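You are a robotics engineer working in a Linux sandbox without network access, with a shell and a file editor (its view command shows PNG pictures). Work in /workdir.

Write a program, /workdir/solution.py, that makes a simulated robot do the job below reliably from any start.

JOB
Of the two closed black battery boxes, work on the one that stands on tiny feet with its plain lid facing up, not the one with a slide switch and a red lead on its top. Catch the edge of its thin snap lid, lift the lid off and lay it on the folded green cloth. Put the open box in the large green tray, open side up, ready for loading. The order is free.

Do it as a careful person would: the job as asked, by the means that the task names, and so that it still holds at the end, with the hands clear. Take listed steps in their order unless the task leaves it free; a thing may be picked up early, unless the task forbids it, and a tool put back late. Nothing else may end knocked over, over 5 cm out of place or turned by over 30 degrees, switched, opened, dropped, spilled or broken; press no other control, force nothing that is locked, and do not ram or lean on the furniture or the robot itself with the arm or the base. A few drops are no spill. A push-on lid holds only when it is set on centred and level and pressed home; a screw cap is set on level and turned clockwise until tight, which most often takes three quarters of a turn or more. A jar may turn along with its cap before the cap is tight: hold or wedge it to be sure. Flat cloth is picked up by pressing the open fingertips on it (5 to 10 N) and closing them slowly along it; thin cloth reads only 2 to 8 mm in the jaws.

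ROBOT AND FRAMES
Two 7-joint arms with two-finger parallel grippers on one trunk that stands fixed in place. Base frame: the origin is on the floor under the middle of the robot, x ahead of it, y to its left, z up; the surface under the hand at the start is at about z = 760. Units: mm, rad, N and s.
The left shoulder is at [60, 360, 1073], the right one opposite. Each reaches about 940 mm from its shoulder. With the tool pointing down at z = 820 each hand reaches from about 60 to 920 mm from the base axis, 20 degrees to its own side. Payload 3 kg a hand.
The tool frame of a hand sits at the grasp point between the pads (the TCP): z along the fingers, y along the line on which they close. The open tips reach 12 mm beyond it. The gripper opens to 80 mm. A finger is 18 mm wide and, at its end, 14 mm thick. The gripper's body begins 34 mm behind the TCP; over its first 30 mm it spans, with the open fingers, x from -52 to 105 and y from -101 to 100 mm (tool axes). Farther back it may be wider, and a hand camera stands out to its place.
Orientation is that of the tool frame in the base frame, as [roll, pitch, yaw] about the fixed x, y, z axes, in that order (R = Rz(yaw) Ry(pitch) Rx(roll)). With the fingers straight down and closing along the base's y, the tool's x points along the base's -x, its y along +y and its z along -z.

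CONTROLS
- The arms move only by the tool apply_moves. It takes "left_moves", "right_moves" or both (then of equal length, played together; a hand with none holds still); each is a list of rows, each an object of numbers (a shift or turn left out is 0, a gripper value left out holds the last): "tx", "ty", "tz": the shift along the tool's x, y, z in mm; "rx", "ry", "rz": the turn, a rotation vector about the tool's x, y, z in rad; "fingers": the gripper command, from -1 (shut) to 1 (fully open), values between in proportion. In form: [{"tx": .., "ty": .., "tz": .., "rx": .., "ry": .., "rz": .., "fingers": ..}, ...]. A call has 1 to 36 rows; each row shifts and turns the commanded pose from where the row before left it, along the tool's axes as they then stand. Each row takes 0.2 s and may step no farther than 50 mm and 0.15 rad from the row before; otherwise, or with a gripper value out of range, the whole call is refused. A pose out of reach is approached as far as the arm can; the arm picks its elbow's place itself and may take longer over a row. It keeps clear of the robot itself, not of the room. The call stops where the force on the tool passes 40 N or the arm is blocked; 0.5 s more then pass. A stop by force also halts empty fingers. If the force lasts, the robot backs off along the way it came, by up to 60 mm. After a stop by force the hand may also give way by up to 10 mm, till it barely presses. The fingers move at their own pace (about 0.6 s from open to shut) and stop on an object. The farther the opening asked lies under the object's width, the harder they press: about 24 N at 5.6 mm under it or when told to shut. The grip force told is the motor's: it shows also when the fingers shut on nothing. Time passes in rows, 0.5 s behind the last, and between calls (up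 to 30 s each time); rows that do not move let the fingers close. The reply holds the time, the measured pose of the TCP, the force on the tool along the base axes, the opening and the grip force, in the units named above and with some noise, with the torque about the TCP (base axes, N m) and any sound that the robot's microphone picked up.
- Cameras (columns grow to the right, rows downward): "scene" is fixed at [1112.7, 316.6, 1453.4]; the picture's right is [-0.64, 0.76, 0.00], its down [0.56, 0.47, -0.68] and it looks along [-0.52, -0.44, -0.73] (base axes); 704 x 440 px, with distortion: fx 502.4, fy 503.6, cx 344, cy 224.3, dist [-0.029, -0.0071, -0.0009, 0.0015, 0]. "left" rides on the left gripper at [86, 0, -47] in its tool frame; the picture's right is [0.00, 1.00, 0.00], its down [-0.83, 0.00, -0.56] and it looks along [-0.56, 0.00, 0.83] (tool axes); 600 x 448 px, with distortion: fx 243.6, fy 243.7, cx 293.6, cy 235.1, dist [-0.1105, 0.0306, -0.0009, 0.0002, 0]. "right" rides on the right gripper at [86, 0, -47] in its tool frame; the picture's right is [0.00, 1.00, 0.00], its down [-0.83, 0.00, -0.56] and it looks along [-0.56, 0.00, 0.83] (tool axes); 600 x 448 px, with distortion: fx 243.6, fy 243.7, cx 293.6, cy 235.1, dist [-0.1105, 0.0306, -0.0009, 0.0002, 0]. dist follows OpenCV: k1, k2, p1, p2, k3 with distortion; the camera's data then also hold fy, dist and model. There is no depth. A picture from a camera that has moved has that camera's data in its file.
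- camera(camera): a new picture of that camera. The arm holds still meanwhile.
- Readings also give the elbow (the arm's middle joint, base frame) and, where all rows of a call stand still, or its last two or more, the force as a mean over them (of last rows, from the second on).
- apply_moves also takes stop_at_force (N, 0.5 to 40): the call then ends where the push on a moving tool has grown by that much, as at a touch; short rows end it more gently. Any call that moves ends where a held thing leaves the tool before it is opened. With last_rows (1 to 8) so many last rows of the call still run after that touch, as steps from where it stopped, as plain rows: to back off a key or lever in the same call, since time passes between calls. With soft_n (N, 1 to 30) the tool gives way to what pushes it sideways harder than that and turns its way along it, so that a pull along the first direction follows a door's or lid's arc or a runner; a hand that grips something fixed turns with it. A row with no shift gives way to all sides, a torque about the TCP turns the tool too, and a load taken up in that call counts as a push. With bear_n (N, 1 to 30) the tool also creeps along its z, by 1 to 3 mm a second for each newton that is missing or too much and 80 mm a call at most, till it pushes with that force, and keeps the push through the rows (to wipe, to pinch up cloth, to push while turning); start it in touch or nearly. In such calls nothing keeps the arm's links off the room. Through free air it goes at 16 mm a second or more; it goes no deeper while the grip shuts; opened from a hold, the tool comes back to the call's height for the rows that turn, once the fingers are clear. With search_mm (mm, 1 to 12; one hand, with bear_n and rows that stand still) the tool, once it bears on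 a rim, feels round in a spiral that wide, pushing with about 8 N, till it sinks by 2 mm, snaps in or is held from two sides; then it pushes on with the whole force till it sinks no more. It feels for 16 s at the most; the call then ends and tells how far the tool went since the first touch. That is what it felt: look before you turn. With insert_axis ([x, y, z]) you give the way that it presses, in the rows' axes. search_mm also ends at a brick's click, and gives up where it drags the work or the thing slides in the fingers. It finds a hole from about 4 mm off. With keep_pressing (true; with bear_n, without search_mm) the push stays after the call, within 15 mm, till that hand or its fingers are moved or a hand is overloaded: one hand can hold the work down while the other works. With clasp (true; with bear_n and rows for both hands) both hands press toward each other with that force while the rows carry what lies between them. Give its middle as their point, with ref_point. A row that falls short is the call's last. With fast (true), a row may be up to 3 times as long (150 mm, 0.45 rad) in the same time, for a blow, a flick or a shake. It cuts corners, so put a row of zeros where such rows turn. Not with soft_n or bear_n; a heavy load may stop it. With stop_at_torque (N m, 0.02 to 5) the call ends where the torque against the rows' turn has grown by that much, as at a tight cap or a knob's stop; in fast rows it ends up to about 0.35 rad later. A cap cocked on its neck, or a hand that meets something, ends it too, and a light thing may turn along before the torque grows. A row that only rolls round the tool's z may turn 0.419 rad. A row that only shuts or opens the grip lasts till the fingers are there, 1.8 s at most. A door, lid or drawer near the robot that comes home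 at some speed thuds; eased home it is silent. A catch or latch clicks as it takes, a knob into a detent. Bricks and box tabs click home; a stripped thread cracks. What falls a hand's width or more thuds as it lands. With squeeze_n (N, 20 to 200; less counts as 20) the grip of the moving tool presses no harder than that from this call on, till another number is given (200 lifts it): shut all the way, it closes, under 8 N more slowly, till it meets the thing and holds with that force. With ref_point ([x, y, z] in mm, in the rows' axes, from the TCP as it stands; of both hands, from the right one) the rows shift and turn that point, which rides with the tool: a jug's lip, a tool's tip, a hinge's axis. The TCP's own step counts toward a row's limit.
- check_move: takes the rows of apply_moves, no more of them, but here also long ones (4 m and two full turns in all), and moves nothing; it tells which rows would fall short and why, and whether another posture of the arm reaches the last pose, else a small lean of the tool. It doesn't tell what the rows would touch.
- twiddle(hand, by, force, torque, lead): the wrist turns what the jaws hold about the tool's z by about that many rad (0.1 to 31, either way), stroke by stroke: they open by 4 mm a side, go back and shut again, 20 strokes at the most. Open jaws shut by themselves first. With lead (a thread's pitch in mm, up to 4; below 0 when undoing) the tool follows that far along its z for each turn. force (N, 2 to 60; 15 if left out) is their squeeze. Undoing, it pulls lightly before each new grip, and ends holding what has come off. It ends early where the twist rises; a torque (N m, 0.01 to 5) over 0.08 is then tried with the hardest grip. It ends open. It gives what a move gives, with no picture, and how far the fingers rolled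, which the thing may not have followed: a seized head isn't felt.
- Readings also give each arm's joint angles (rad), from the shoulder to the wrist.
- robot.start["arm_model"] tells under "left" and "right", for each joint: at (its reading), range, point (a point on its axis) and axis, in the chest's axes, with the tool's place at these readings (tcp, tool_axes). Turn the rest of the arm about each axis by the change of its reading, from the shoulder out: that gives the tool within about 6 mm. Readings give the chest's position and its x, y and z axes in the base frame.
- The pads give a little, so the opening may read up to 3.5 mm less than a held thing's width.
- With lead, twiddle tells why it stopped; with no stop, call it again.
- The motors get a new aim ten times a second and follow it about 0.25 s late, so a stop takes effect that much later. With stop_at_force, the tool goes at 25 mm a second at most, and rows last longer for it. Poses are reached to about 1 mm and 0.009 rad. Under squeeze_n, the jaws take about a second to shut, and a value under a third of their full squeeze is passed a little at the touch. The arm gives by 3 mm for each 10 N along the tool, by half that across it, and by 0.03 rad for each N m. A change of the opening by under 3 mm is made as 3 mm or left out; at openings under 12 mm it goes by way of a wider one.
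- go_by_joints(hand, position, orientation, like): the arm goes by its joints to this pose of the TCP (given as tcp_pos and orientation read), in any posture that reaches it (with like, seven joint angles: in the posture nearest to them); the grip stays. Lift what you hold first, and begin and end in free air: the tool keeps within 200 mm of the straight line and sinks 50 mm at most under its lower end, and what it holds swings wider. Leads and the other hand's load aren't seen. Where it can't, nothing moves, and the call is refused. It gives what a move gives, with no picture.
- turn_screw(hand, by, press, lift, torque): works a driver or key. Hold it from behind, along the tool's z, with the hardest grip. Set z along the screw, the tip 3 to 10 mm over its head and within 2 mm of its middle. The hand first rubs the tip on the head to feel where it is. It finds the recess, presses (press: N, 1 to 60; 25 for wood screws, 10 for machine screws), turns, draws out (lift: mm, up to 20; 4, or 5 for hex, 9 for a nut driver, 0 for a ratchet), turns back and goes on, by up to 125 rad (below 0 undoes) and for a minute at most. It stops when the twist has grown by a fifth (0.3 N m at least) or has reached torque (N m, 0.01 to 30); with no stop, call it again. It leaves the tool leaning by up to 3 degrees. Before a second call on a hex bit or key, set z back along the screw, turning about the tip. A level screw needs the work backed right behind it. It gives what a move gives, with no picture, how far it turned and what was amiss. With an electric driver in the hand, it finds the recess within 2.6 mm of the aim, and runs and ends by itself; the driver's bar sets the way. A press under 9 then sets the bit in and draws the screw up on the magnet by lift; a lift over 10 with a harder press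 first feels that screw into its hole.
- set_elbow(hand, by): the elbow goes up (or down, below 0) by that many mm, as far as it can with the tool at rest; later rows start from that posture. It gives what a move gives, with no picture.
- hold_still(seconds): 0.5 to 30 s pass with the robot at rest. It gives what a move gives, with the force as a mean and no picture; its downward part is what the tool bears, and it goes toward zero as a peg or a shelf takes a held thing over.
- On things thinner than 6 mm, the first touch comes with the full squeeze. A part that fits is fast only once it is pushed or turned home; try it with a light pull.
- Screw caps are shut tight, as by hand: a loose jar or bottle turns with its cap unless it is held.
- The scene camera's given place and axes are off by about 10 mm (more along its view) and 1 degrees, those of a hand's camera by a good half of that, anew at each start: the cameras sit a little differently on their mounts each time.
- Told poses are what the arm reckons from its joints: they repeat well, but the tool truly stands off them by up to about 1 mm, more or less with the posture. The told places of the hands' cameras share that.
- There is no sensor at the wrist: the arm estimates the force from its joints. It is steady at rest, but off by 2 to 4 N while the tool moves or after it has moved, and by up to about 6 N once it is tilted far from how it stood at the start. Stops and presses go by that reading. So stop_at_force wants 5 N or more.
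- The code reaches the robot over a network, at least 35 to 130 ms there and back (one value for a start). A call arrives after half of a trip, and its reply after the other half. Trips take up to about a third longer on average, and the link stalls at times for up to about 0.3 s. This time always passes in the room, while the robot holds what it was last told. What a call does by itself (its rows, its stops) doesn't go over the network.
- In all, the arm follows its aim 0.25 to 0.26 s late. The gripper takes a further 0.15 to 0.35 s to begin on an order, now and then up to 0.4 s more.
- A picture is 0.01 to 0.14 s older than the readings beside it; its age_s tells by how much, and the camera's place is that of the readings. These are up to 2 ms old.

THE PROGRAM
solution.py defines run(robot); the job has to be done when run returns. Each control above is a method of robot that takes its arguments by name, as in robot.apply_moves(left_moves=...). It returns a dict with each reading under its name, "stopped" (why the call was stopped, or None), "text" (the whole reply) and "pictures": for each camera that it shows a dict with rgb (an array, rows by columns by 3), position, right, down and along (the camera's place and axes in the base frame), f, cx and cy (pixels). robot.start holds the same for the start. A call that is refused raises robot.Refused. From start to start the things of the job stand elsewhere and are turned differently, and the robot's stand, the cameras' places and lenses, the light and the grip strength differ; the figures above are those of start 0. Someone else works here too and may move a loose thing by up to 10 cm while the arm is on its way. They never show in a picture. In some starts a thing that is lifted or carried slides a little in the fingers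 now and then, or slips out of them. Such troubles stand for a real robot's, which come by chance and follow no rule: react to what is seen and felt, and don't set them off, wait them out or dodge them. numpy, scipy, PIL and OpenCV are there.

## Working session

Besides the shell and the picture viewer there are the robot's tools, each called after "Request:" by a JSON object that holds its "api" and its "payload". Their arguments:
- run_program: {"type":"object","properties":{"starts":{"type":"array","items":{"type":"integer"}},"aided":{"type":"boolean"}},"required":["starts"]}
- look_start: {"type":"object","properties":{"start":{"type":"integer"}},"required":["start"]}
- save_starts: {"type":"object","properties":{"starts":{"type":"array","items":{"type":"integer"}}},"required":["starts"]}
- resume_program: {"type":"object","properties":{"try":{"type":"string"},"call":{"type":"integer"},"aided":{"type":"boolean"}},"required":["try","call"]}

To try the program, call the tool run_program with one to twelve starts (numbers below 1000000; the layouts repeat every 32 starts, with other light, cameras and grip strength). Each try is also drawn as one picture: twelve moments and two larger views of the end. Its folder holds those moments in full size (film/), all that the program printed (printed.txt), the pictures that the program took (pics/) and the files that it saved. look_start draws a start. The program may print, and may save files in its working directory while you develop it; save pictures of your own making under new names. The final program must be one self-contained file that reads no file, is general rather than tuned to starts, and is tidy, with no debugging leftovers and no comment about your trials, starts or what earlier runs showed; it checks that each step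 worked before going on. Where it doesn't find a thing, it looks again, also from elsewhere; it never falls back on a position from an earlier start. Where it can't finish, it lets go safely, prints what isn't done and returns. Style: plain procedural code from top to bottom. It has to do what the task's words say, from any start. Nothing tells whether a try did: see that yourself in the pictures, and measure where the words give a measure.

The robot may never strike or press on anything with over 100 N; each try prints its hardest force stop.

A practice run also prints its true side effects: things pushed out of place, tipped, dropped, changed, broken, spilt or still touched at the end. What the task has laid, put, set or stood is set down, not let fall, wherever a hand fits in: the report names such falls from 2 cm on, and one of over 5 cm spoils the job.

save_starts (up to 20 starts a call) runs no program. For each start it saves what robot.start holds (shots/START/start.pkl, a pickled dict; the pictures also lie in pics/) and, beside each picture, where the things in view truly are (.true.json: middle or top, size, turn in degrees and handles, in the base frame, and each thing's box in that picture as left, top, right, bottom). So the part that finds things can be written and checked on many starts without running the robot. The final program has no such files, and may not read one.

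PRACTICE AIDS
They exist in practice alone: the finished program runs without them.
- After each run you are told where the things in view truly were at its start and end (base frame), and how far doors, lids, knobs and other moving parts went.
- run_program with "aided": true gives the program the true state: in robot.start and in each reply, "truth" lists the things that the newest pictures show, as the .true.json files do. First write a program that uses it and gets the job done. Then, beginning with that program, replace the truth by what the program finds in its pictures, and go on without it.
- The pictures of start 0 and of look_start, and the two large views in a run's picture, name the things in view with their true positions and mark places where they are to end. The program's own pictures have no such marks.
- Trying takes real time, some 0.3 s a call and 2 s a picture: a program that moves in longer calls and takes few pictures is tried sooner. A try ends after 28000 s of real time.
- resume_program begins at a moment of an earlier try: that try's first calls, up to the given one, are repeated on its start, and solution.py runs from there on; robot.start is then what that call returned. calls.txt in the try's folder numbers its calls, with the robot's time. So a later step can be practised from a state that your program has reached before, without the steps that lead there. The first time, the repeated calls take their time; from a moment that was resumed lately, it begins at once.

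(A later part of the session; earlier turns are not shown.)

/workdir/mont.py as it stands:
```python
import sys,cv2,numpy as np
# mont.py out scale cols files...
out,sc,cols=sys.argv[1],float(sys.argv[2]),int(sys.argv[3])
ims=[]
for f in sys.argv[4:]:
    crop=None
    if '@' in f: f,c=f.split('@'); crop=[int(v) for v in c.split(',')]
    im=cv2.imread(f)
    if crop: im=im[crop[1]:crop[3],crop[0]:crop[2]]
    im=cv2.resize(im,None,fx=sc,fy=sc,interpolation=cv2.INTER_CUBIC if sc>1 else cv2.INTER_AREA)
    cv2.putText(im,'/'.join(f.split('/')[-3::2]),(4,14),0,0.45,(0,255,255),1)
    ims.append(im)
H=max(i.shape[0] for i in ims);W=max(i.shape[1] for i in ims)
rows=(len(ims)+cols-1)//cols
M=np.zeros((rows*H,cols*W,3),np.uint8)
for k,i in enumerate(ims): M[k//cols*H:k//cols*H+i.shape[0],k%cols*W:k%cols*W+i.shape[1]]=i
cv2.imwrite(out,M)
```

View /workdir/mend.png

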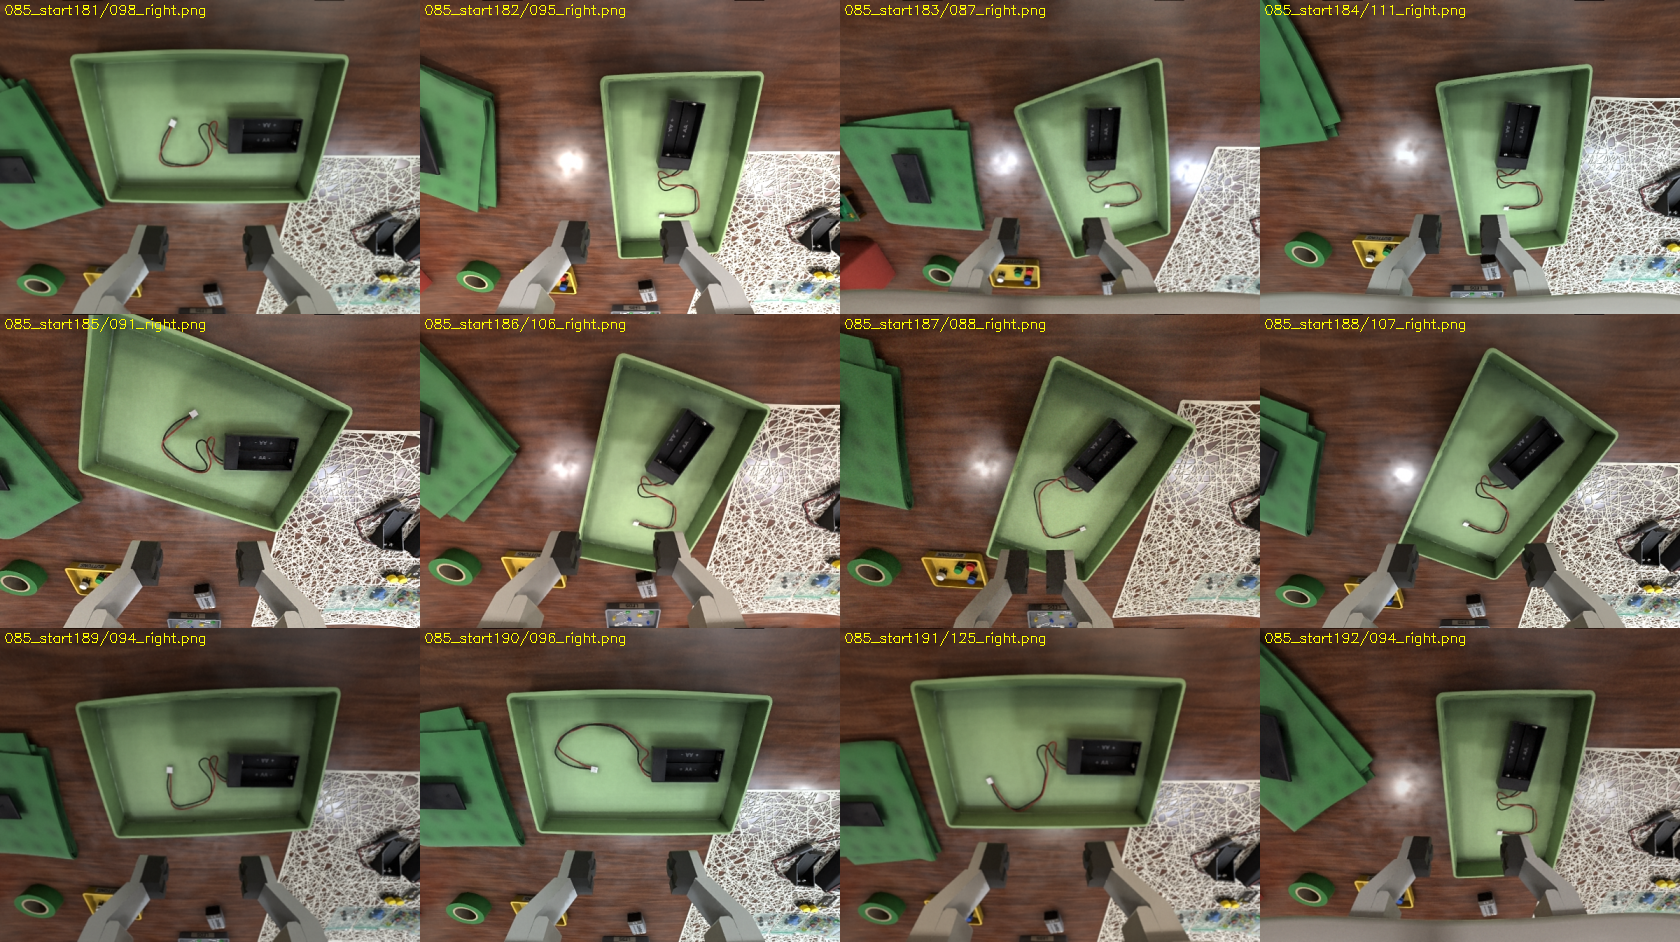

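Request:
{"api": "run_program", "payload": {"starts": [193,194,195,196,197,198,199,200,201,202,203,204]}}

```text
start 193: the program ran to its end; ended at 133 s after 85 calls; force stops 0; side effects: none; picture: runs/086_start193/film.png
truly, at the start (base frame, mm): footed battery box middle [814.0, 123.0, 770.0], turned -94.0 degrees; folded cleaning cloth middle [651.0, -384.0, 770.0], turned 9.0 degrees; kit tray top [688.0, -105.0, 763.0], turned -3.0 degrees; kit tray middle [688.0, -105.0, 775.0], turned -3.0 degrees; red button cap middle [823.0, -273.0, 773.0], slid to -0.0 (shut 0.0, open 0.0); green button cap middle [831.0, -293.0, 773.0], slid to -0.0 (shut 0.0, open 0.0); push button middle [831.0, -293.0, 765.0], turned -40.0 degrees; red jumper pin middle [652.0, 277.0, 763.0], turned 162.0 degrees; buttons tray middle [840.0, -300.0, 767.0], turned -90.0 degrees; blue button cap middle [853.0, -278.0, 773.0], slid to -0.0 (shut 0.0, open 0.0); red jumper pin middle [666.0, 251.0, 763.0], turned -80.0 degrees; white button cap middle [848.0, -325.0, 773.0], slid to -0.0 (shut 0.0, open 0.0); push button middle [853.0, -278.0, 765.0], turned -115.0 degrees; red jumper wire middle [665.0, 312.0, 762.0]; push button middle [848.0, -325.0, 765.0], turned -20.0 degrees; alkaline battery middle [698.0, 253.0, 768.0], turned 3.0 degrees
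truly, at the end (base frame, mm): footed battery box middle [642.0, -101.0, 771.0], turned -109.0 degrees; folded cleaning cloth middle [651.0, -384.0, 770.0], turned 9.0 degrees; kit tray top [688.0, -105.0, 763.0], turned -3.0 degrees; propeller middle [508.0, -566.0, 804.0], turned to 0.0 degrees (shut 0.0, open 360.0); motor module middle [500.0, -560.0, 780.0], turned -90.0 degrees; lamp module middle [600.0, -560.0, 775.0], turned -90.0 degrees; red jumper wire middle [665.0, 312.0, 762.0]; red jumper pin middle [652.0, 277.0, 763.0], turned 162.0 degrees; black jumper wire middle [670.0, 353.0, 762.0]; black jumper pin middle [680.0, 310.0, 763.0], turned -73.0 degrees; red jumper wire middle [679.0, 314.0, 762.0]; red jumper pin middle [666.0, 251.0, 763.0], turned -80.0 degrees; orange jumper pin middle [687.0, 306.0, 763.0], turned -91.0 degrees; orange jumper wire middle [686.0, 354.0, 762.0]; green jumper pin middle [692.0, 312.0, 763.0], turned -82.0 degrees; white jumper pin middle [698.0, 306.0, 763.0], turned -79.0 degrees
truly, parts that move: red button cap slides from 0 (shut) to 0 (open) mm: -0 at the start, -0 to -0 on the way, -0 at the end; green button cap slides from 0 (shut) to 0 (open) mm: -0 at the start, -0 to -0 on the way, -0 at the end; blue button cap slides from 0 (shut) to 0 (open) mm: -0 at the start, -0 to -0 on the way, -0 at the end; white button cap slides from 0 (shut) to 0 (open) mm: -0 at the start, -0 to -0 on the way, -0 at the end; propeller turns from 0 (shut) to 360 (open) degrees: 0 at the start, 0 to 0 on the way, 0 at the end; yellow button cap slides from 0 (shut) to 0 (open) mm: -0 at the start, -0 to -0 on the way, -0 at the end; flat battery box switch slides from -3 (shut) to 0 (open) mm: -0 at the start, -0 to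 -0 on the way, -0 at the end
Done: the lid lies on the cloth
Done: the open box stands in the tray

start 194: the program ran to its end; ended at 150 s after 94 calls; force stops 0; side effects: none; picture: runs/086_start194/film.png
truly, at the start (base frame, mm): footed battery box middle [814.0, 123.0, 770.0], turned -94.0 degrees; folded cleaning cloth middle [627.0, -398.0, 770.0], turned 166.0 degrees; kit tray top [583.0, -140.0, 763.0], turned -90.0 degrees; kit tray middle [583.0, -140.0, 775.0], turned -90.0 degrees; purple nine volt battery middle [697.0, 216.0, 769.0], turned -89.0 degrees; red battery lead middle [715.0, 152.0, 771.0]; alkaline battery middle [698.0, 239.0, 768.0], turned 3.0 degrees; black battery lead middle [717.0, 154.0, 770.0]; alkaline battery middle [698.0, 253.0, 768.0], turned 3.0 degrees; barrel plug middle [700.0, 103.0, 766.0], turned 107.0 degrees; flat battery box middle [739.0, 178.0, 771.0], turned 86.0 degrees; red jumper wire middle [665.0, 312.0, 762.0]; flat battery box lid middle [739.0, 178.0, 762.0], turned 86.0 degrees; nine volt holder middle [734.0, 125.0, 771.0], turned -99.0 degrees; red jumper wire middle [679.0, 314.0, 762.0]; gas sensor middle [770.0, 203.0, 769.0], turned -92.0 degrees
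truly, at the end (base frame, mm): footed battery box middle [581.0, -89.0, 771.0], turned 177.0 degrees; folded cleaning cloth middle [627.0, -398.0, 770.0], turned 166.0 degrees; kit tray top [583.0, -140.0, 763.0], turned -90.0 degrees; propeller middle [508.0, -566.0, 804.0], turned to 0.0 degrees (shut 0.0, open 360.0); motor module middle [500.0, -560.0, 780.0], turned -90.0 degrees; lamp module middle [600.0, -560.0, 775.0], turned -90.0 degrees; footed battery box lid middle [624.0, -397.0, 781.0], turned 175.0 degrees; alkaline battery middle [698.0, 253.0, 768.0], turned 3.0 degrees; alkaline battery middle [698.0, 239.0, 768.0], turned 3.0 degrees; purple nine volt battery middle [697.0, 216.0, 769.0], turned -89.0 degrees; voltmeter module middle [700.0, -560.0, 771.0], turned -90.0 degrees; microphone board middle [747.0, 251.0, 766.0], turned -90.0 degrees; line sensor middle [782.0, 318.0, 765.0], turned -83.0 degrees; red battery lead middle [715.0, 152.0, 771.0]; black battery lead middle [717.0, 154.0, 770.0]; digit display middle [777.0, 251.0, 767.0], turned -93.0 degrees
truly, parts that move: red button cap slides from 0 (shut) to 0 (open) mm: -0 at the start, -0 to -0 on the way, -0 at the end; green button cap slides from 0 (shut) to 0 (open) mm: -0 at the start, -0 to -0 on the way, -0 at the end; blue button cap slides from 0 (shut) to 0 (open) mm: -0 at the start, -0 to -0 on the way, -0 at the end; propeller turns from 0 (shut) to 360 (open) degrees: 0 at the start, 0 to 0 on the way, 0 at the end; yellow button cap slides from 0 (shut) to 0 (open) mm: -0 at the start, -0 to -0 on the way, -0 at the end; flat battery box switch slides from -3 (shut) to 0 (open) mm: -0 at the start, -0 to -0 on the way, -0 at the end; white button cap slides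 from 0 (shut) to 0 (open) mm: -0 at the start, -0 to -0 on the way, -0 at the end
Done: the lid lies on the cloth
Done: the open box stands in the tray

start 195: the program ran to its end; ended at 137 s after 85 calls; force stops 0; side effects: none; picture: runs/086_start195/film.png
truly, at the start (base frame, mm): footed battery box middle [814.0, 123.0, 770.0], turned -94.0 degrees; folded cleaning cloth middle [614.0, -336.0, 770.0], turned -121.0 degrees; kit tray top [651.0, -131.0, 762.0], turned -176.0 degrees; purple nine volt battery middle [697.0, 216.0, 769.0], turned -89.0 degrees; alkaline battery middle [698.0, 239.0, 768.0], turned 3.0 degrees; alkaline battery middle [698.0, 253.0, 768.0], turned 3.0 degrees; red jumper pin middle [666.0, 251.0, 763.0], turned -80.0 degrees; red jumper pin middle [652.0, 277.0, 763.0], turned 162.0 degrees; kit tray middle [651.0, -131.0, 774.0], turned -176.0 degrees; red battery lead middle [715.0, 152.0, 771.0]; black battery lead middle [717.0, 154.0, 770.0]; flat battery box middle [739.0, 177.0, 771.0], turned 86.0 degrees; red jumper wire middle [665.0, 312.0, 762.0]; black jumper pin middle [680.0, 310.0, 763.0], turned -73.0 degrees; orange jumper pin middle [687.0, 306.0, 763.0], turned -91.0 degrees; flat battery box lid middle [739.0, 177.0, 762.0], turned 86.0 degrees
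truly, at the end (base frame, mm): footed battery box middle [602.0, -131.0, 771.0], turned -99.0 degrees; folded cleaning cloth middle [614.0, -336.0, 770.0], turned -121.0 degrees; kit tray top [651.0, -131.0, 762.0], turned -176.0 degrees; propeller middle [508.0, -566.0, 804.0], turned to 0.0 degrees (shut 0.0, open 360.0); motor module middle [500.0, -560.0, 780.0], turned -90.0 degrees; lamp module middle [600.0, -560.0, 775.0], turned -90.0 degrees; red jumper wire middle [665.0, 312.0, 762.0]; red jumper pin middle [652.0, 277.0, 763.0], turned 162.0 degrees; black jumper pin middle [680.0, 310.0, 763.0], turned -73.0 degrees; red jumper wire middle [679.0, 314.0, 762.0]; red jumper pin middle [666.0, 251.0, 763.0], turned -80.0 degrees; orange jumper pin middle [687.0, 306.0, 763.0], turned -91.0 degrees; alkaline battery middle [698.0, 253.0, 768.0], turned 3.0 degrees; alkaline battery middle [698.0, 239.0, 768.0], turned 3.0 degrees; footed battery box lid middle [613.0, -336.0, 781.0], turned -102.0 degrees; purple nine volt battery middle [697.0, 216.0, 769.0], turned -89.0 degrees
truly, parts that move: red button cap slides from 0 (shut) to 0 (open) mm: -0 at the start, -0 to -0 on the way, -0 at the end; green button cap slides from 0 (shut) to 0 (open) mm: -0 at the start, -0 to -0 on the way, -0 at the end; propeller turns from 0 (shut) to 360 (open) degrees: 0 at the start, 0 to 0 on the way, 0 at the end; yellow button cap slides from 0 (shut) to 0 (open) mm: -0 at the start, -0 to -0 on the way, -0 at the end; flat battery box switch slides from -3 (shut) to 0 (open) mm: -0 at the start, -0 to -0 on the way, -0 at the end; blue button cap slides from 0 (shut) to 0 (open) mm: -0 at the start, -0 to -0 on the way, -0 at the end; white button cap slides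 from 0 (shut) to 0 (open) mm: -0 at the start, -0 to -0 on the way, -0 at the end
Done: the lid lies on the cloth
Done: the open box stands in the tray

start 196: the program ran to its end; ended at 170 s after 110 calls; force stops 0; side effects: none; picture: runs/086_start196/film.png
truly, at the start (base frame, mm): footed battery box middle [764.0, 123.0, 770.0], turned -94.0 degrees; folded cleaning cloth middle [551.0, -387.0, 770.0], turned -177.0 degrees; kit tray top [551.0, -156.0, 762.0], turned 173.0 degrees; alkaline battery middle [648.0, 253.0, 768.0], turned 3.0 degrees; alkaline battery middle [648.0, 239.0, 768.0], turned 3.0 degrees; orange jumper pin middle [637.0, 306.0, 763.0], turned -91.0 degrees; white jumper pin middle [648.0, 306.0, 763.0], turned -79.0 degrees; black jumper pin middle [630.0, 310.0, 763.0], turned -73.0 degrees; yellow jumper pin middle [659.0, 295.0, 763.0], turned -73.0 degrees; red jumper pin middle [602.0, 277.0, 763.0], turned 162.0 degrees; green jumper pin middle [642.0, 312.0, 763.0], turned -82.0 degrees; red jumper wire middle [629.0, 314.0, 762.0]; red jumper wire middle [615.0, 312.0, 762.0]; blue jumper pin middle [651.0, 312.0, 763.0], turned -77.0 degrees; red jumper pin middle [616.0, 251.0, 763.0], turned -80.0 degrees; purple nine volt battery middle [647.0, 216.0, 769.0], turned -89.0 degrees
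truly, at the end (base frame, mm): footed battery box middle [504.0, -147.0, 771.0], turned -114.0 degrees; folded cleaning cloth middle [551.0, -387.0, 770.0], turned -177.0 degrees; kit tray top [551.0, -157.0, 762.0], turned 173.0 degrees; propeller middle [458.0, -566.0, 804.0], turned to 0.0 degrees (shut 0.0, open 360.0); motor module middle [450.0, -560.0, 780.0], turned -90.0 degrees; lamp module middle [550.0, -560.0, 775.0], turned -90.0 degrees; red jumper wire middle [615.0, 312.0, 762.0]; black jumper wire middle [620.0, 353.0, 762.0]; red jumper pin middle [602.0, 277.0, 763.0], turned 162.0 degrees; footed battery box lid middle [553.0, -385.0, 781.0], turned -113.0 degrees; red jumper wire middle [629.0, 314.0, 762.0]; orange jumper wire middle [636.0, 354.0, 762.0]; red jumper pin middle [616.0, 251.0, 763.0], turned -80.0 degrees; green jumper wire middle [642.0, 358.0, 762.0]; white jumper wire middle [648.0, 353.0, 762.0]; blue jumper wire middle [655.0, 358.0, 762.0]
truly, parts that move: propeller turns from 0 (shut) to 360 (open) degrees: 0 at the start, 0 to 0 on the way, 0 at the end; yellow button cap slides from 0 (shut) to 0 (open) mm: -0 at the start, -0 to -0 on the way, -0 at the end; flat battery box switch slides from -3 (shut) to 0 (open) mm: -0 at the start, -0 to -0 on the way, -0 at the end; gas sensor trimmer turns from -120 (shut) to 120 (open) degrees: -0 at the start, -0 to -0 on the way, -0 at the end; microphone board trimmer turns from -120 (shut) to 120 (open) degrees: -0 at the start, -0 to -0 on the way, -0 at the end; red button cap slides from 0 (shut) to 0 (open) mm: -0 at the start, -0 to -0 on the way, -0 at the end; green button cap slides from 0 (shut) to 0 (open) mm: -0 at the start, -0 to -0 on the way, -0 at the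 end; white button cap slides from 0 (shut) to 0 (open) mm: -0 at the start, -0 to -0 on the way, -0 at the end
Done: the lid lies on the cloth
Done: the open box stands in the tray

start 197: the program ran to its end; ended at 160 s after 108 calls; force stops 0; side effects: none; picture: runs/086_start197/film.png
truly, at the start (base frame, mm): footed battery box middle [864.0, 123.0, 770.0], turned -94.0 degrees; folded cleaning cloth middle [704.0, -371.0, 770.0], turned -55.0 degrees; kit tray top [660.0, -160.0, 762.0], turned -171.0 degrees; kit tray middle [660.0, -160.0, 774.0], turned -171.0 degrees; purple nine volt battery middle [747.0, 216.0, 769.0], turned -89.0 degrees; alkaline battery middle [748.0, 239.0, 768.0], turned 3.0 degrees; red battery lead middle [765.0, 152.0, 771.0]; alkaline battery middle [748.0, 253.0, 768.0], turned 3.0 degrees; black battery lead middle [767.0, 154.0, 770.0]; barrel plug middle [750.0, 103.0, 766.0], turned 123.0 degrees; red jumper wire middle [715.0, 312.0, 762.0]; red jumper wire middle [729.0, 314.0, 762.0]; flat battery box middle [789.0, 178.0, 771.0], turned 86.0 degrees; flat battery box lid middle [789.0, 178.0, 762.0], turned 86.0 degrees; nine volt holder middle [784.0, 125.0, 771.0], turned -99.0 degrees; black jumper wire middle [720.0, 353.0, 762.0]
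truly, at the end (base frame, mm): footed battery box middle [615.0, -165.0, 771.0], turned -98.0 degrees; folded cleaning cloth middle [704.0, -371.0, 770.0], turned -55.0 degrees; kit tray top [661.0, -160.0, 762.0], turned -171.0 degrees; propeller middle [558.0, -566.0, 804.0], turned to 0.0 degrees (shut 0.0, open 360.0); motor module middle [550.0, -560.0, 780.0], turned -90.0 degrees; lamp module middle [650.0, -560.0, 775.0], turned -90.0 degrees; alkaline battery middle [748.0, 253.0, 768.0], turned 3.0 degrees; alkaline battery middle [748.0, 239.0, 768.0], turned 3.0 degrees; footed battery box lid middle [701.0, -363.0, 781.0], turned -97.0 degrees; purple nine volt battery middle [747.0, 216.0, 769.0], turned -89.0 degrees; voltmeter module middle [750.0, -560.0, 771.0], turned -90.0 degrees; microphone board middle [797.0, 251.0, 766.0], turned -90.0 degrees; red battery lead middle [765.0, 152.0, 771.0]; black battery lead middle [767.0, 154.0, 770.0]; red probe lead middle [749.0, 529.0, 766.0]; line sensor middle [832.0, 318.0, 765.0], turned -83.0 degrees
truly, parts that move: red button cap slides from 0 (shut) to 0 (open) mm: -0 at the start, -0 to -0 on the way, -0 at the end; green button cap slides from 0 (shut) to 0 (open) mm: -0 at the start, -0 to -0 on the way, -0 at the end; blue button cap slides from 0 (shut) to 0 (open) mm: -0 at the start, -0 to -0 on the way, -0 at the end; propeller turns from 0 (shut) to 360 (open) degrees: 0 at the start, 0 to 0 on the way, 0 at the end; yellow button cap slides from 0 (shut) to 0 (open) mm: -0 at the start, -0 to -0 on the way, -0 at the end; flat battery box switch slides from -3 (shut) to 0 (open) mm: -0 at the start, -0 to -0 on the way, -0 at the end; gas sensor trimmer turns from -120 (shut) to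 120 (open) degrees: -0 at the start, -0 to -0 on the way, -0 at the end; microphone board trimmer turns from -120 (shut) to 120 (open) degrees: -0 at the start, -0 to -0 on the way, -0 at the end
Done: the lid lies on the cloth
Done: the open box stands in the tray

start 198: the program ran to its end; ended at 135 s after 86 calls; force stops 0; side effects: none; picture: runs/086_start198/film.png
truly, at the start (base frame, mm): footed battery box middle [864.0, 173.0, 770.0], turned -94.0 degrees; folded cleaning cloth middle [633.0, -305.0, 770.0], turned 68.0 degrees; kit tray top [709.0, -86.0, 762.0], turned 166.0 degrees; kit tray middle [709.0, -86.0, 774.0], turned 166.0 degrees; red jumper wire middle [715.0, 362.0, 762.0]; purple nine volt battery middle [747.0, 266.0, 769.0], turned -89.0 degrees; alkaline battery middle [748.0, 289.0, 768.0], turned 3.0 degrees; alkaline battery middle [748.0, 303.0, 768.0], turned 3.0 degrees; red jumper wire middle [729.0, 364.0, 762.0]; black jumper wire middle [720.0, 403.0, 762.0]; propeller middle [558.0, -516.0, 804.0], turned to 0.0 degrees (shut 0.0, open 360.0); red battery lead middle [765.0, 202.0, 771.0]; black battery lead middle [767.0, 204.0, 770.0]; orange jumper wire middle [736.0, 404.0, 762.0]; barrel plug middle [750.0, 153.0, 766.0], turned 123.0 degrees; green jumper wire middle [742.0, 408.0, 762.0]
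truly, at the end (base frame, mm): footed battery box middle [648.0, -101.0, 771.0], turned -91.0 degrees; folded cleaning cloth middle [633.0, -305.0, 770.0], turned 68.0 degrees; kit tray top [709.0, -86.0, 762.0], turned 166.0 degrees; propeller middle [558.0, -516.0, 804.0], turned to 0.0 degrees (shut 0.0, open 360.0); motor module middle [550.0, -510.0, 780.0], turned -90.0 degrees; lamp module middle [650.0, -510.0, 775.0], turned -90.0 degrees; red jumper pin middle [702.0, 327.0, 763.0], turned 162.0 degrees; red jumper wire middle [715.0, 362.0, 762.0]; black jumper pin middle [730.0, 360.0, 763.0], turned -73.0 degrees; red jumper wire middle [729.0, 364.0, 762.0]; black jumper wire middle [720.0, 403.0, 762.0]; alkaline battery middle [748.0, 303.0, 768.0], turned 3.0 degrees; alkaline battery middle [748.0, 289.0, 768.0], turned 3.0 degrees; purple nine volt battery middle [747.0, 266.0, 769.0], turned -89.0 degrees; white jumper pin middle [748.0, 356.0, 763.0], turned -79.0 degrees; orange jumper wire middle [736.0, 404.0, 762.0]
truly, parts that move: propeller turns from 0 (shut) to 360 (open) degrees: 0 at the start, 0 to 0 on the way, 0 at the end; red button cap slides from 0 (shut) to 0 (open) mm: -0 at the start, -0 to -0 on the way, -0 at the end; green button cap slides from 0 (shut) to 0 (open) mm: -0 at the start, -0 to -0 on the way, -0 at the end; blue button cap slides from 0 (shut) to 0 (open) mm: -0 at the start, -0 to -0 on the way, -0 at the end; white button cap slides from 0 (shut) to 0 (open) mm: -0 at the start, -0 to -0 on the way, -0 at the end; yellow button cap slides from 0 (shut) to 0 (open) mm: -0 at the start, -0 to -0 on the way, -0 at the end; flat battery box switch slides from -3 (shut) to 0 (open) mm: -0 at the start, -0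 to -0 on the way, -0 at the end
Done: the lid lies on the cloth
Done: the open box stands in the tray

start 199: the program ran to its end; ended at 151 s after 95 calls; force stops 0; side effects: none; picture: runs/086_start199/film.png
truly, at the start (base frame, mm): footed battery box middle [814.0, 173.0, 770.0], turned -94.0 degrees; folded cleaning cloth middle [601.0, -346.0, 770.0], turned -113.0 degrees; kit tray top [583.0, -90.0, 763.0], turned -90.0 degrees; red jumper wire middle [665.0, 362.0, 762.0]; kit tray middle [583.0, -90.0, 775.0], turned -90.0 degrees; purple nine volt battery middle [697.0, 266.0, 769.0], turned -89.0 degrees; alkaline battery middle [698.0, 289.0, 768.0], turned 3.0 degrees; alkaline battery middle [698.0, 303.0, 768.0], turned 3.0 degrees; red button cap middle [823.0, -223.0, 773.0], slid to -0.0 (shut 0.0, open 0.0); black jumper pin middle [680.0, 360.0, 763.0], turned -73.0 degrees; red jumper wire middle [679.0, 364.0, 762.0]; green button cap middle [831.0, -243.0, 773.0], slid to -0.0 (shut 0.0, open 0.0); red jumper pin middle [650.0, 422.0, 763.0], turned 106.0 degrees; orange jumper pin middle [687.0, 356.0, 763.0], turned -91.0 degrees; black jumper wire middle [670.0, 403.0, 762.0]; push button middle [831.0, -243.0, 765.0], turned -40.0 degrees
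truly, at the end (base frame, mm): footed battery box middle [584.0, -35.0, 772.0], turned 171.0 degrees; folded cleaning cloth middle [601.0, -346.0, 770.0], turned -113.0 degrees; kit tray top [583.0, -90.0, 763.0], turned -90.0 degrees; propeller middle [508.0, -516.0, 804.0], turned to 0.0 degrees (shut 0.0, open 360.0); motor module middle [500.0, -510.0, 780.0], turned -90.0 degrees; lamp module middle [600.0, -510.0, 775.0], turned -90.0 degrees; red jumper wire middle [665.0, 362.0, 762.0]; red jumper pin middle [650.0, 422.0, 763.0], turned 106.0 degrees; black jumper pin middle [680.0, 360.0, 763.0], turned -73.0 degrees; red jumper wire middle [679.0, 364.0, 762.0]; black jumper wire middle [670.0, 403.0, 762.0]; orange jumper pin middle [687.0, 356.0, 763.0], turned -91.0 degrees; alkaline battery middle [698.0, 303.0, 768.0], turned 3.0 degrees; alkaline battery middle [698.0, 289.0, 768.0], turned 3.0 degrees; green jumper pin middle [692.0, 362.0, 763.0], turned -82.0 degrees; purple nine volt battery middle [697.0, 266.0, 769.0], turned -89.0 degrees
truly, parts that move: red button cap slides from 0 (shut) to 0 (open) mm: -0 at the start, -0 to -0 on the way, -0 at the end; green button cap slides from 0 (shut) to 0 (open) mm: -0 at the start, -0 to -0 on the way, -0 at the end; blue button cap slides from 0 (shut) to 0 (open) mm: -0 at the start, -0 to -0 on the way, -0 at the end; white button cap slides from 0 (shut) to 0 (open) mm: -0 at the start, -0 to -0 on the way, -0 at the end; propeller turns from 0 (shut) to 360 (open) degrees: 0 at the start, 0 to 0 on the way, 0 at the end; yellow button cap slides from 0 (shut) to 0 (open) mm: -0 at the start, -0 to -0 on the way, -0 at the end; flat battery box switch slides from -3 (shut) to 0 (open)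 mm: -0 at the start, -0 to -0 on the way, -0 at the end
Done: the lid lies on the cloth
Done: the open box stands in the tray

start 200: the program ran to its end; ended at 137 s after 85 calls; force stops 0; side effects: none; picture: runs/086_start200/film.png
truly, at the start (base frame, mm): footed battery box middle [764.0, 123.0, 770.0], turned -94.0 degrees; folded cleaning cloth middle [612.0, -357.0, 770.0], turned -75.0 degrees; kit tray top [563.0, -99.0, 763.0], turned 177.0 degrees; kit tray middle [563.0, -99.0, 775.0], turned 177.0 degrees; red jumper wire middle [615.0, 312.0, 762.0]; red jumper wire middle [629.0, 314.0, 762.0]; alkaline battery middle [648.0, 253.0, 768.0], turned 3.0 degrees; black jumper wire middle [620.0, 353.0, 762.0]; alkaline battery middle [648.0, 239.0, 768.0], turned 3.0 degrees; purple nine volt battery middle [647.0, 216.0, 769.0], turned -89.0 degrees; orange jumper wire middle [636.0, 354.0, 762.0]; green jumper wire middle [642.0, 358.0, 762.0]; white jumper wire middle [648.0, 354.0, 762.0]; blue jumper wire middle [655.0, 358.0, 762.0]; yellow jumper wire middle [661.0, 349.0, 762.0]; microphone board middle [697.0, 251.0, 766.0], turned -90.0 degrees
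truly, at the end (base frame, mm): footed battery box middle [515.0, -93.0, 771.0], turned -105.0 degrees; folded cleaning cloth middle [612.0, -357.0, 770.0], turned -75.0 degrees; kit tray top [563.0, -99.0, 763.0], turned 177.0 degrees; propeller middle [458.0, -566.0, 804.0], turned to 0.0 degrees (shut 0.0, open 360.0); motor module middle [450.0, -560.0, 780.0], turned -90.0 degrees; lamp module middle [550.0, -560.0, 775.0], turned -90.0 degrees; red jumper wire middle [615.0, 312.0, 762.0]; black jumper wire middle [620.0, 353.0, 762.0]; red jumper pin middle [602.0, 277.0, 763.0], turned 162.0 degrees; black jumper pin middle [630.0, 310.0, 763.0], turned -73.0 degrees; red jumper wire middle [629.0, 314.0, 762.0]; orange jumper pin middle [637.0, 306.0, 763.0], turned -91.0 degrees; orange jumper wire middle [636.0, 354.0, 762.0]; green jumper pin middle [642.0, 312.0, 763.0], turned -82.0 degrees; green jumper wire middle [642.0, 358.0, 762.0]; red jumper pin middle [616.0, 251.0, 763.0], turned -80.0 degrees
truly, parts that move: red button cap slides from 0 (shut) to 0 (open) mm: -0 at the start, -0 to -0 on the way, -0 at the end; green button cap slides from 0 (shut) to 0 (open) mm: -0 at the start, -0 to -0 on the way, -0 at the end; blue button cap slides from 0 (shut) to 0 (open) mm: -0 at the start, -0 to -0 on the way, -0 at the end; white button cap slides from 0 (shut) to 0 (open) mm: -0 at the start, -0 to -0 on the way, -0 at the end; propeller turns from 0 (shut) to 360 (open) degrees: 0 at the start, 0 to 0 on the way, 0 at the end; yellow button cap slides from 0 (shut) to 0 (open) mm: -0 at the start, -0 to -0 on the way, -0 at the end; flat battery box switch slides from -3 (shut) to 0 (open) mm: -0 at the start, -0 to -0 on the way, -0 at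 the end
Done: the lid lies on the cloth
Done: the open box stands in the tray

start 201: the program ran to its end; ended at 164 s after 106 calls; force stops 0; side effects: none; picture: runs/086_start201/film.png
truly, at the start (base frame, mm): footed battery box middle [864.0, 173.0, 770.0], turned -94.0 degrees; folded cleaning cloth middle [689.0, -334.0, 770.0], turned -67.0 degrees; kit tray top [648.0, -88.0, 763.0], turned -154.0 degrees; kit tray middle [648.0, -88.0, 775.0], turned -154.0 degrees; red jumper pin middle [702.0, 327.0, 763.0], turned 162.0 degrees; red jumper wire middle [715.0, 362.0, 762.0]; purple nine volt battery middle [747.0, 266.0, 769.0], turned -89.0 degrees; red jumper wire middle [729.0, 364.0, 762.0]; alkaline battery middle [748.0, 303.0, 768.0], turned 3.0 degrees; alkaline battery middle [748.0, 289.0, 768.0], turned 3.0 degrees; black jumper wire middle [720.0, 403.0, 762.0]; orange jumper wire middle [736.0, 404.0, 762.0]; green jumper wire middle [742.0, 408.0, 762.0]; red battery lead middle [765.0, 202.0, 771.0]; white jumper wire middle [748.0, 403.0, 762.0]; black battery lead middle [767.0, 204.0, 770.0]
truly, at the end (base frame, mm): footed battery box middle [608.0, -107.0, 771.0], turned -87.0 degrees; folded cleaning cloth middle [689.0, -334.0, 770.0], turned -67.0 degrees; kit tray top [649.0, -89.0, 763.0], turned -154.0 degrees; propeller middle [558.0, -516.0, 804.0], turned to 0.0 degrees (shut 0.0, open 360.0); motor module middle [550.0, -510.0, 780.0], turned -90.0 degrees; lamp module middle [650.0, -510.0, 775.0], turned -90.0 degrees; alkaline battery middle [748.0, 303.0, 768.0], turned 3.0 degrees; alkaline battery middle [748.0, 289.0, 768.0], turned 3.0 degrees; purple nine volt battery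 middle [747.0, 266.0, 769.0], turned -89.0 degrees; footed battery box lid middle [694.0, -342.0, 781.0], turned -68.0 degrees; voltmeter module middle [750.0, -510.0, 771.0], turned -90.0 degrees; red battery lead middle [765.0, 202.0, 771.0]; black battery lead middle [767.0, 204.0, 770.0]; microphone board middle [797.0, 300.0, 766.0], turned -90.0 degrees; flat battery box lid middle [789.0, 227.0, 762.0], turned 86.0 degrees; barrel plug middle [750.0, 153.0, 766.0], turned 108.0 degrees
truly, parts that move: red button cap slides from 0 (shut) to 0 (open) mm: -0 at the start, -0 to -0 on the way, -0 at the end; green button cap slides from 0 (shut) to 0 (open) mm: -0 at the start, -0 to -0 on the way, -0 at the end; blue button cap slides from 0 (shut) to 0 (open) mm: -0 at the start, -0 to -0 on the way, -0 at the end; white button cap slides from 0 (shut) to 0 (open) mm: -0 at the start, -0 to -0 on the way, -0 at the end; propeller turns from 0 (shut) to 360 (open) degrees: 0 at the start, 0 to 0 on the way, 0 at the end; yellow button cap slides from 0 (shut) to 0 (open) mm: -0 at the start, -0 to -0 on the way, -0 at the end; flat battery box switch slides from -3 (shut) to 0 (open) mm: -0 at the start, -0 to -0 on the way, -0 at the end
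Done: the lid lies on the cloth
Done: the open box stands in the tray

start 202: the program ran to its end; ended at 167 s after 106 calls; force stops 0; side effects: none; picture: runs/086_start202/film.png
truly, at the start (base frame, mm): footed battery box middle [864.0, 123.0, 770.0], turned -94.0 degrees; folded cleaning cloth middle [690.0, -407.0, 770.0], turned -75.0 degrees; kit tray top [674.0, -194.0, 762.0], turned -5.0 degrees; kit tray middle [674.0, -194.0, 774.0], turned -5.0 degrees; pliers middle [692.0, 758.0, 768.0], turned -85.0 degrees; propeller middle [558.0, -566.0, 804.0], turned to 0.0 degrees (shut 0.0, open 360.0); motor module middle [550.0, -560.0, 780.0], turned -90.0 degrees; lamp module middle [650.0, -560.0, 775.0], turned -90.0 degrees; black probe lead middle [749.0, 590.0, 766.0]; red button cap middle [873.0, -273.0, 773.0], slid to -0.0 (shut 0.0, open 0.0); green button cap middle [881.0, -293.0, 773.0], slid to -0.0 (shut 0.0, open 0.0); voltmeter module middle [750.0, -560.0, 771.0], turned -90.0 degrees; buttons tray middle [890.0, -300.0, 767.0], turned -90.0 degrees; red probe lead middle [749.0, 529.0, 766.0]; white button cap middle [898.0, -325.0, 773.0], slid to -0.0 (shut 0.0, open 0.0); blue button cap middle [903.0, -278.0, 773.0], slid to -0.0 (shut 0.0, open 0.0)
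truly, at the end (base frame, mm): footed battery box middle [623.0, -181.0, 771.0], turned -103.0 degrees; folded cleaning cloth middle [690.0, -407.0, 770.0], turned -75.0 degrees; kit tray top [675.0, -194.0, 762.0], turned -5.0 degrees; propeller middle [558.0, -566.0, 804.0], turned to 0.0 degrees (shut 0.0, open 360.0); motor module middle [550.0, -560.0, 780.0], turned -90.0 degrees; lamp module middle [650.0, -560.0, 775.0], turned -90.0 degrees; red jumper wire middle [715.0, 312.0, 762.0]; black jumper wire middle [720.0, 353.0, 762.0]; red jumper wire middle [729.0, 314.0, 762.0]; footed battery box lid middle [689.0, -398.0, 781.0], turned -101.0 degrees; alkaline battery middle [748.0, 253.0, 768.0], turned 3.0 degrees; alkaline battery middle [748.0, 239.0, 768.0], turned 3.0 degrees; yellow jumper wire middle [761.0, 349.0, 762.0]; purple nine volt battery middle [747.0, 216.0, 769.0], turned -89.0 degrees; voltmeter module middle [750.0, -560.0, 771.0], turned -90.0 degrees; microphone board middle [797.0, 251.0, 766.0], turned -90.0 degrees
truly, parts that move: propeller turns from 0 (shut) to 360 (open) degrees: 0 at the start, 0 to 0 on the way, 0 at the end; red button cap slides from 0 (shut) to 0 (open) mm: -0 at the start, -0 to -0 on the way, -0 at the end; green button cap slides from 0 (shut) to 0 (open) mm: -0 at the start, -0 to -0 on the way, -0 at the end; white button cap slides from 0 (shut) to 0 (open) mm: -0 at the start, -0 to -0 on the way, -0 at the end; blue button cap slides from 0 (shut) to 0 (open) mm: -0 at the start, -0 to -0 on the way, -0 at the end; yellow button cap slides from 0 (shut) to 0 (open) mm: -0 at the start, -0 to -0 on the way, -0 at the end; flat battery box switch slides from -3 (shut) to 0 (open) mm: -0 at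 the start, -0 to -0 on the way, -0 at the end
Done: the lid lies on the cloth
Done: the open box stands in the tray

start 203: the program ran to its end; ended at 171 s after 112 calls; force stops 0; side effects: none; picture: runs/086_start203/film.png
truly, at the start (base frame, mm): footed battery box middle [864.0, 123.0, 770.0], turned -94.0 degrees; folded cleaning cloth middle [695.0, -375.0, 770.0], turned -60.0 degrees; kit tray top [667.0, -133.0, 762.0], turned -36.0 degrees; red jumper wire middle [715.0, 312.0, 762.0]; kit tray middle [667.0, -133.0, 774.0], turned -36.0 degrees; red jumper wire middle [729.0, 314.0, 762.0]; black jumper wire middle [720.0, 353.0, 762.0]; alkaline battery middle [748.0, 253.0, 768.0], turned 3.0 degrees; purple nine volt battery middle [747.0, 216.0, 769.0], turned -89.0 degrees; alkaline battery middle [748.0, 239.0, 768.0], turned 3.0 degrees; orange jumper wire middle [736.0, 354.0, 762.0]; green jumper wire middle [742.0, 358.0, 762.0]; white jumper wire middle [748.0, 353.0, 762.0]; blue jumper wire middle [755.0, 358.0, 762.0]; yellow jumper wire middle [761.0, 348.0, 762.0]; red battery lead middle [765.0, 152.0, 771.0]
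truly, at the end (base frame, mm): footed battery box middle [631.0, -105.0, 771.0], turned -141.0 degrees; folded cleaning cloth middle [695.0, -375.0, 770.0], turned -60.0 degrees; kit tray top [668.0, -133.0, 762.0], turned -36.0 degrees; propeller middle [558.0, -566.0, 804.0], turned to 0.0 degrees (shut 0.0, open 360.0); motor module middle [550.0, -560.0, 780.0], turned -90.0 degrees; lamp module middle [650.0, -560.0, 775.0], turned -90.0 degrees; red jumper wire middle [715.0, 312.0, 762.0]; red jumper wire middle [729.0, 314.0, 762.0]; alkaline battery middle [748.0, 253.0, 768.0], turned 3.0 degrees; footed battery box lid middle [695.0, -369.0, 781.0], turned -140.0 degrees; alkaline battery middle [748.0, 239.0, 768.0], turned 3.0 degrees; purple nine volt battery middle [747.0, 216.0, 769.0], turned -89.0 degrees; voltmeter module middle [750.0, -560.0, 771.0], turned -90.0 degrees; microphone board middle [797.0, 250.0, 766.0], turned -90.0 degrees; red battery lead middle [765.0, 152.0, 771.0]; black battery lead middle [767.0, 154.0, 770.0]
truly, parts that move: red button cap slides from 0 (shut) to 0 (open) mm: -0 at the start, -0 to -0 on the way, -0 at the end; green button cap slides from 0 (shut) to 0 (open) mm: -0 at the start, -0 to -0 on the way, -0 at the end; blue button cap slides from 0 (shut) to 0 (open) mm: -0 at the start, -0 to -0 on the way, -0 at the end; white button cap slides from 0 (shut) to 0 (open) mm: -0 at the start, -0 to -0 on the way, -0 at the end; propeller turns from 0 (shut) to 360 (open) degrees: 0 at the start, 0 to 0 on the way, 0 at the end; yellow button cap slides from 0 (shut) to 0 (open) mm: -0 at the start, -0 to -0 on the way, -0 at the end; flat battery box switch slides from -3 (shut) to 0 (open) mm: -0 at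 the start, -0 to -0 on the way, -0 at the end
Done: the lid lies on the cloth
Done: the open box stands in the tray

start 204: the program ran to its end; ended at 290 s after 204 calls; force stops 0; side effects: none; picture: runs/086_start204/film.png
truly, at the start (base frame, mm): footed battery box middle [814.0, 123.0, 770.0], turned -94.0 degrees; folded cleaning cloth middle [643.0, -370.0, 770.0], turned 65.0 degrees; kit tray top [625.0, -153.0, 762.0], turned -6.0 degrees; purple nine volt battery middle [697.0, 216.0, 769.0], turned -89.0 degrees; alkaline battery middle [698.0, 239.0, 768.0], turned 3.0 degrees; alkaline battery middle [698.0, 253.0, 768.0], turned 3.0 degrees; red jumper pin middle [652.0, 277.0, 763.0], turned 162.0 degrees; red battery lead middle [715.0, 152.0, 771.0]; black battery lead middle [717.0, 154.0, 770.0]; red jumper wire middle [665.0, 312.0, 762.0]; flat battery box middle [739.0, 177.0, 771.0], turned 86.0 degrees; black jumper pin middle [680.0, 310.0, 763.0], turned -73.0 degrees; orange jumper pin middle [687.0, 306.0, 763.0], turned -91.0 degrees; red jumper wire middle [679.0, 314.0, 762.0]; barrel plug middle [700.0, 103.0, 766.0], turned 123.0 degrees; microphone board middle [747.0, 251.0, 766.0], turned -90.0 degrees
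truly, at the end (base frame, mm): footed battery box middle [578.0, -139.0, 771.0], turned -121.0 degrees; folded cleaning cloth middle [643.0, -370.0, 770.0], turned 65.0 degrees; kit tray top [625.0, -153.0, 762.0], turned -6.0 degrees; propeller middle [508.0, -566.0, 804.0], turned to 0.0 degrees (shut 0.0, open 360.0); motor module middle [500.0, -560.0, 780.0], turned -90.0 degrees; lamp module middle [600.0, -560.0, 775.0], turned -90.0 degrees; red jumper wire middle [665.0, 312.0, 762.0]; red jumper pin middle [652.0, 277.0, 763.0], turned 162.0 degrees; black jumper pin middle [680.0, 310.0, 763.0], turned -73.0 degrees; red jumper wire middle [679.0, 314.0, 762.0]; red jumper pin middle [666.0, 251.0, 763.0], turned -80.0 degrees; orange jumper pin middle [687.0, 306.0, 763.0], turned -91.0 degrees; footed battery box lid middle [636.0, -366.0, 781.0], turned -112.0 degrees; alkaline battery middle [698.0, 253.0, 768.0], turned 3.0 degrees; alkaline battery middle [698.0, 239.0, 768.0], turned 3.0 degrees; purple nine volt battery middle [697.0, 216.0, 769.0], turned -89.0 degrees
truly, parts that move: propeller turns from 0 (shut) to 360 (open) degrees: 0 at the start, 0 to 0 on the way, 0 at the end; yellow button cap slides from 0 (shut) to 0 (open) mm: -0 at the start, -0 to -0 on the way, -0 at the end; flat battery box switch slides from -3 (shut) to 0 (open) mm: -0 at the start, -0 to -0 on the way, -0 at the end; red button cap slides from 0 (shut) to 0 (open) mm: -0 at the start, -0 to -0 on the way, -0 at the end; green button cap slides from 0 (shut) to 0 (open) mm: -0 at the start, -0 to -0 on the way, -0 at the end; white button cap slides from 0 (shut) to 0 (open) mm: -0 at the start, -0 to -0 on the way, -0 at the end; blue button cap slides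 from 0 (shut) to 0 (open) mm: -0 at the start, -0 to -0 on the way, -0 at the end
Done: the lid lies on the cloth
Done: the open box stands in the tray
```

```bash
cd /workdir; python3 mont.py mend.png 0.7 4 $(for s in 193 194 195 196 197 198 199 200 201 202 203 204; do ls runs/086_start$s/pics/*_right.png | tail -6 | head -1; done); python3 mont.py mx.png 0.5 4 $(for s in 193 194 195 196 197 198 199 200 201 202 203 204; do ls runs/086_start$s/pics/*_right.png | tail -2 | head -1; done); ls runs/086_start204 runs/086_start204/pics | head -30; cat runs/086_start204/printed.txt
```

```text
runs/086_start204:
calls.txt
film
film.png
pics
printed.txt
solution.py

runs/086_start204/pics:
000_left.json
000_left.png
000_right.json
000_right.png
000_scene.json
000_scene.png
002_right.json
002_right.png
005_right.json
005_right.png
007_right.json
007_right.png
010_right.json
010_right.png
014_left.json
014_left.png
016_left.json
016_left.png
019_left.json
019_left.png
021_left.json
Done: the lid lies on the cloth
Done: the open box stands in the tray
```

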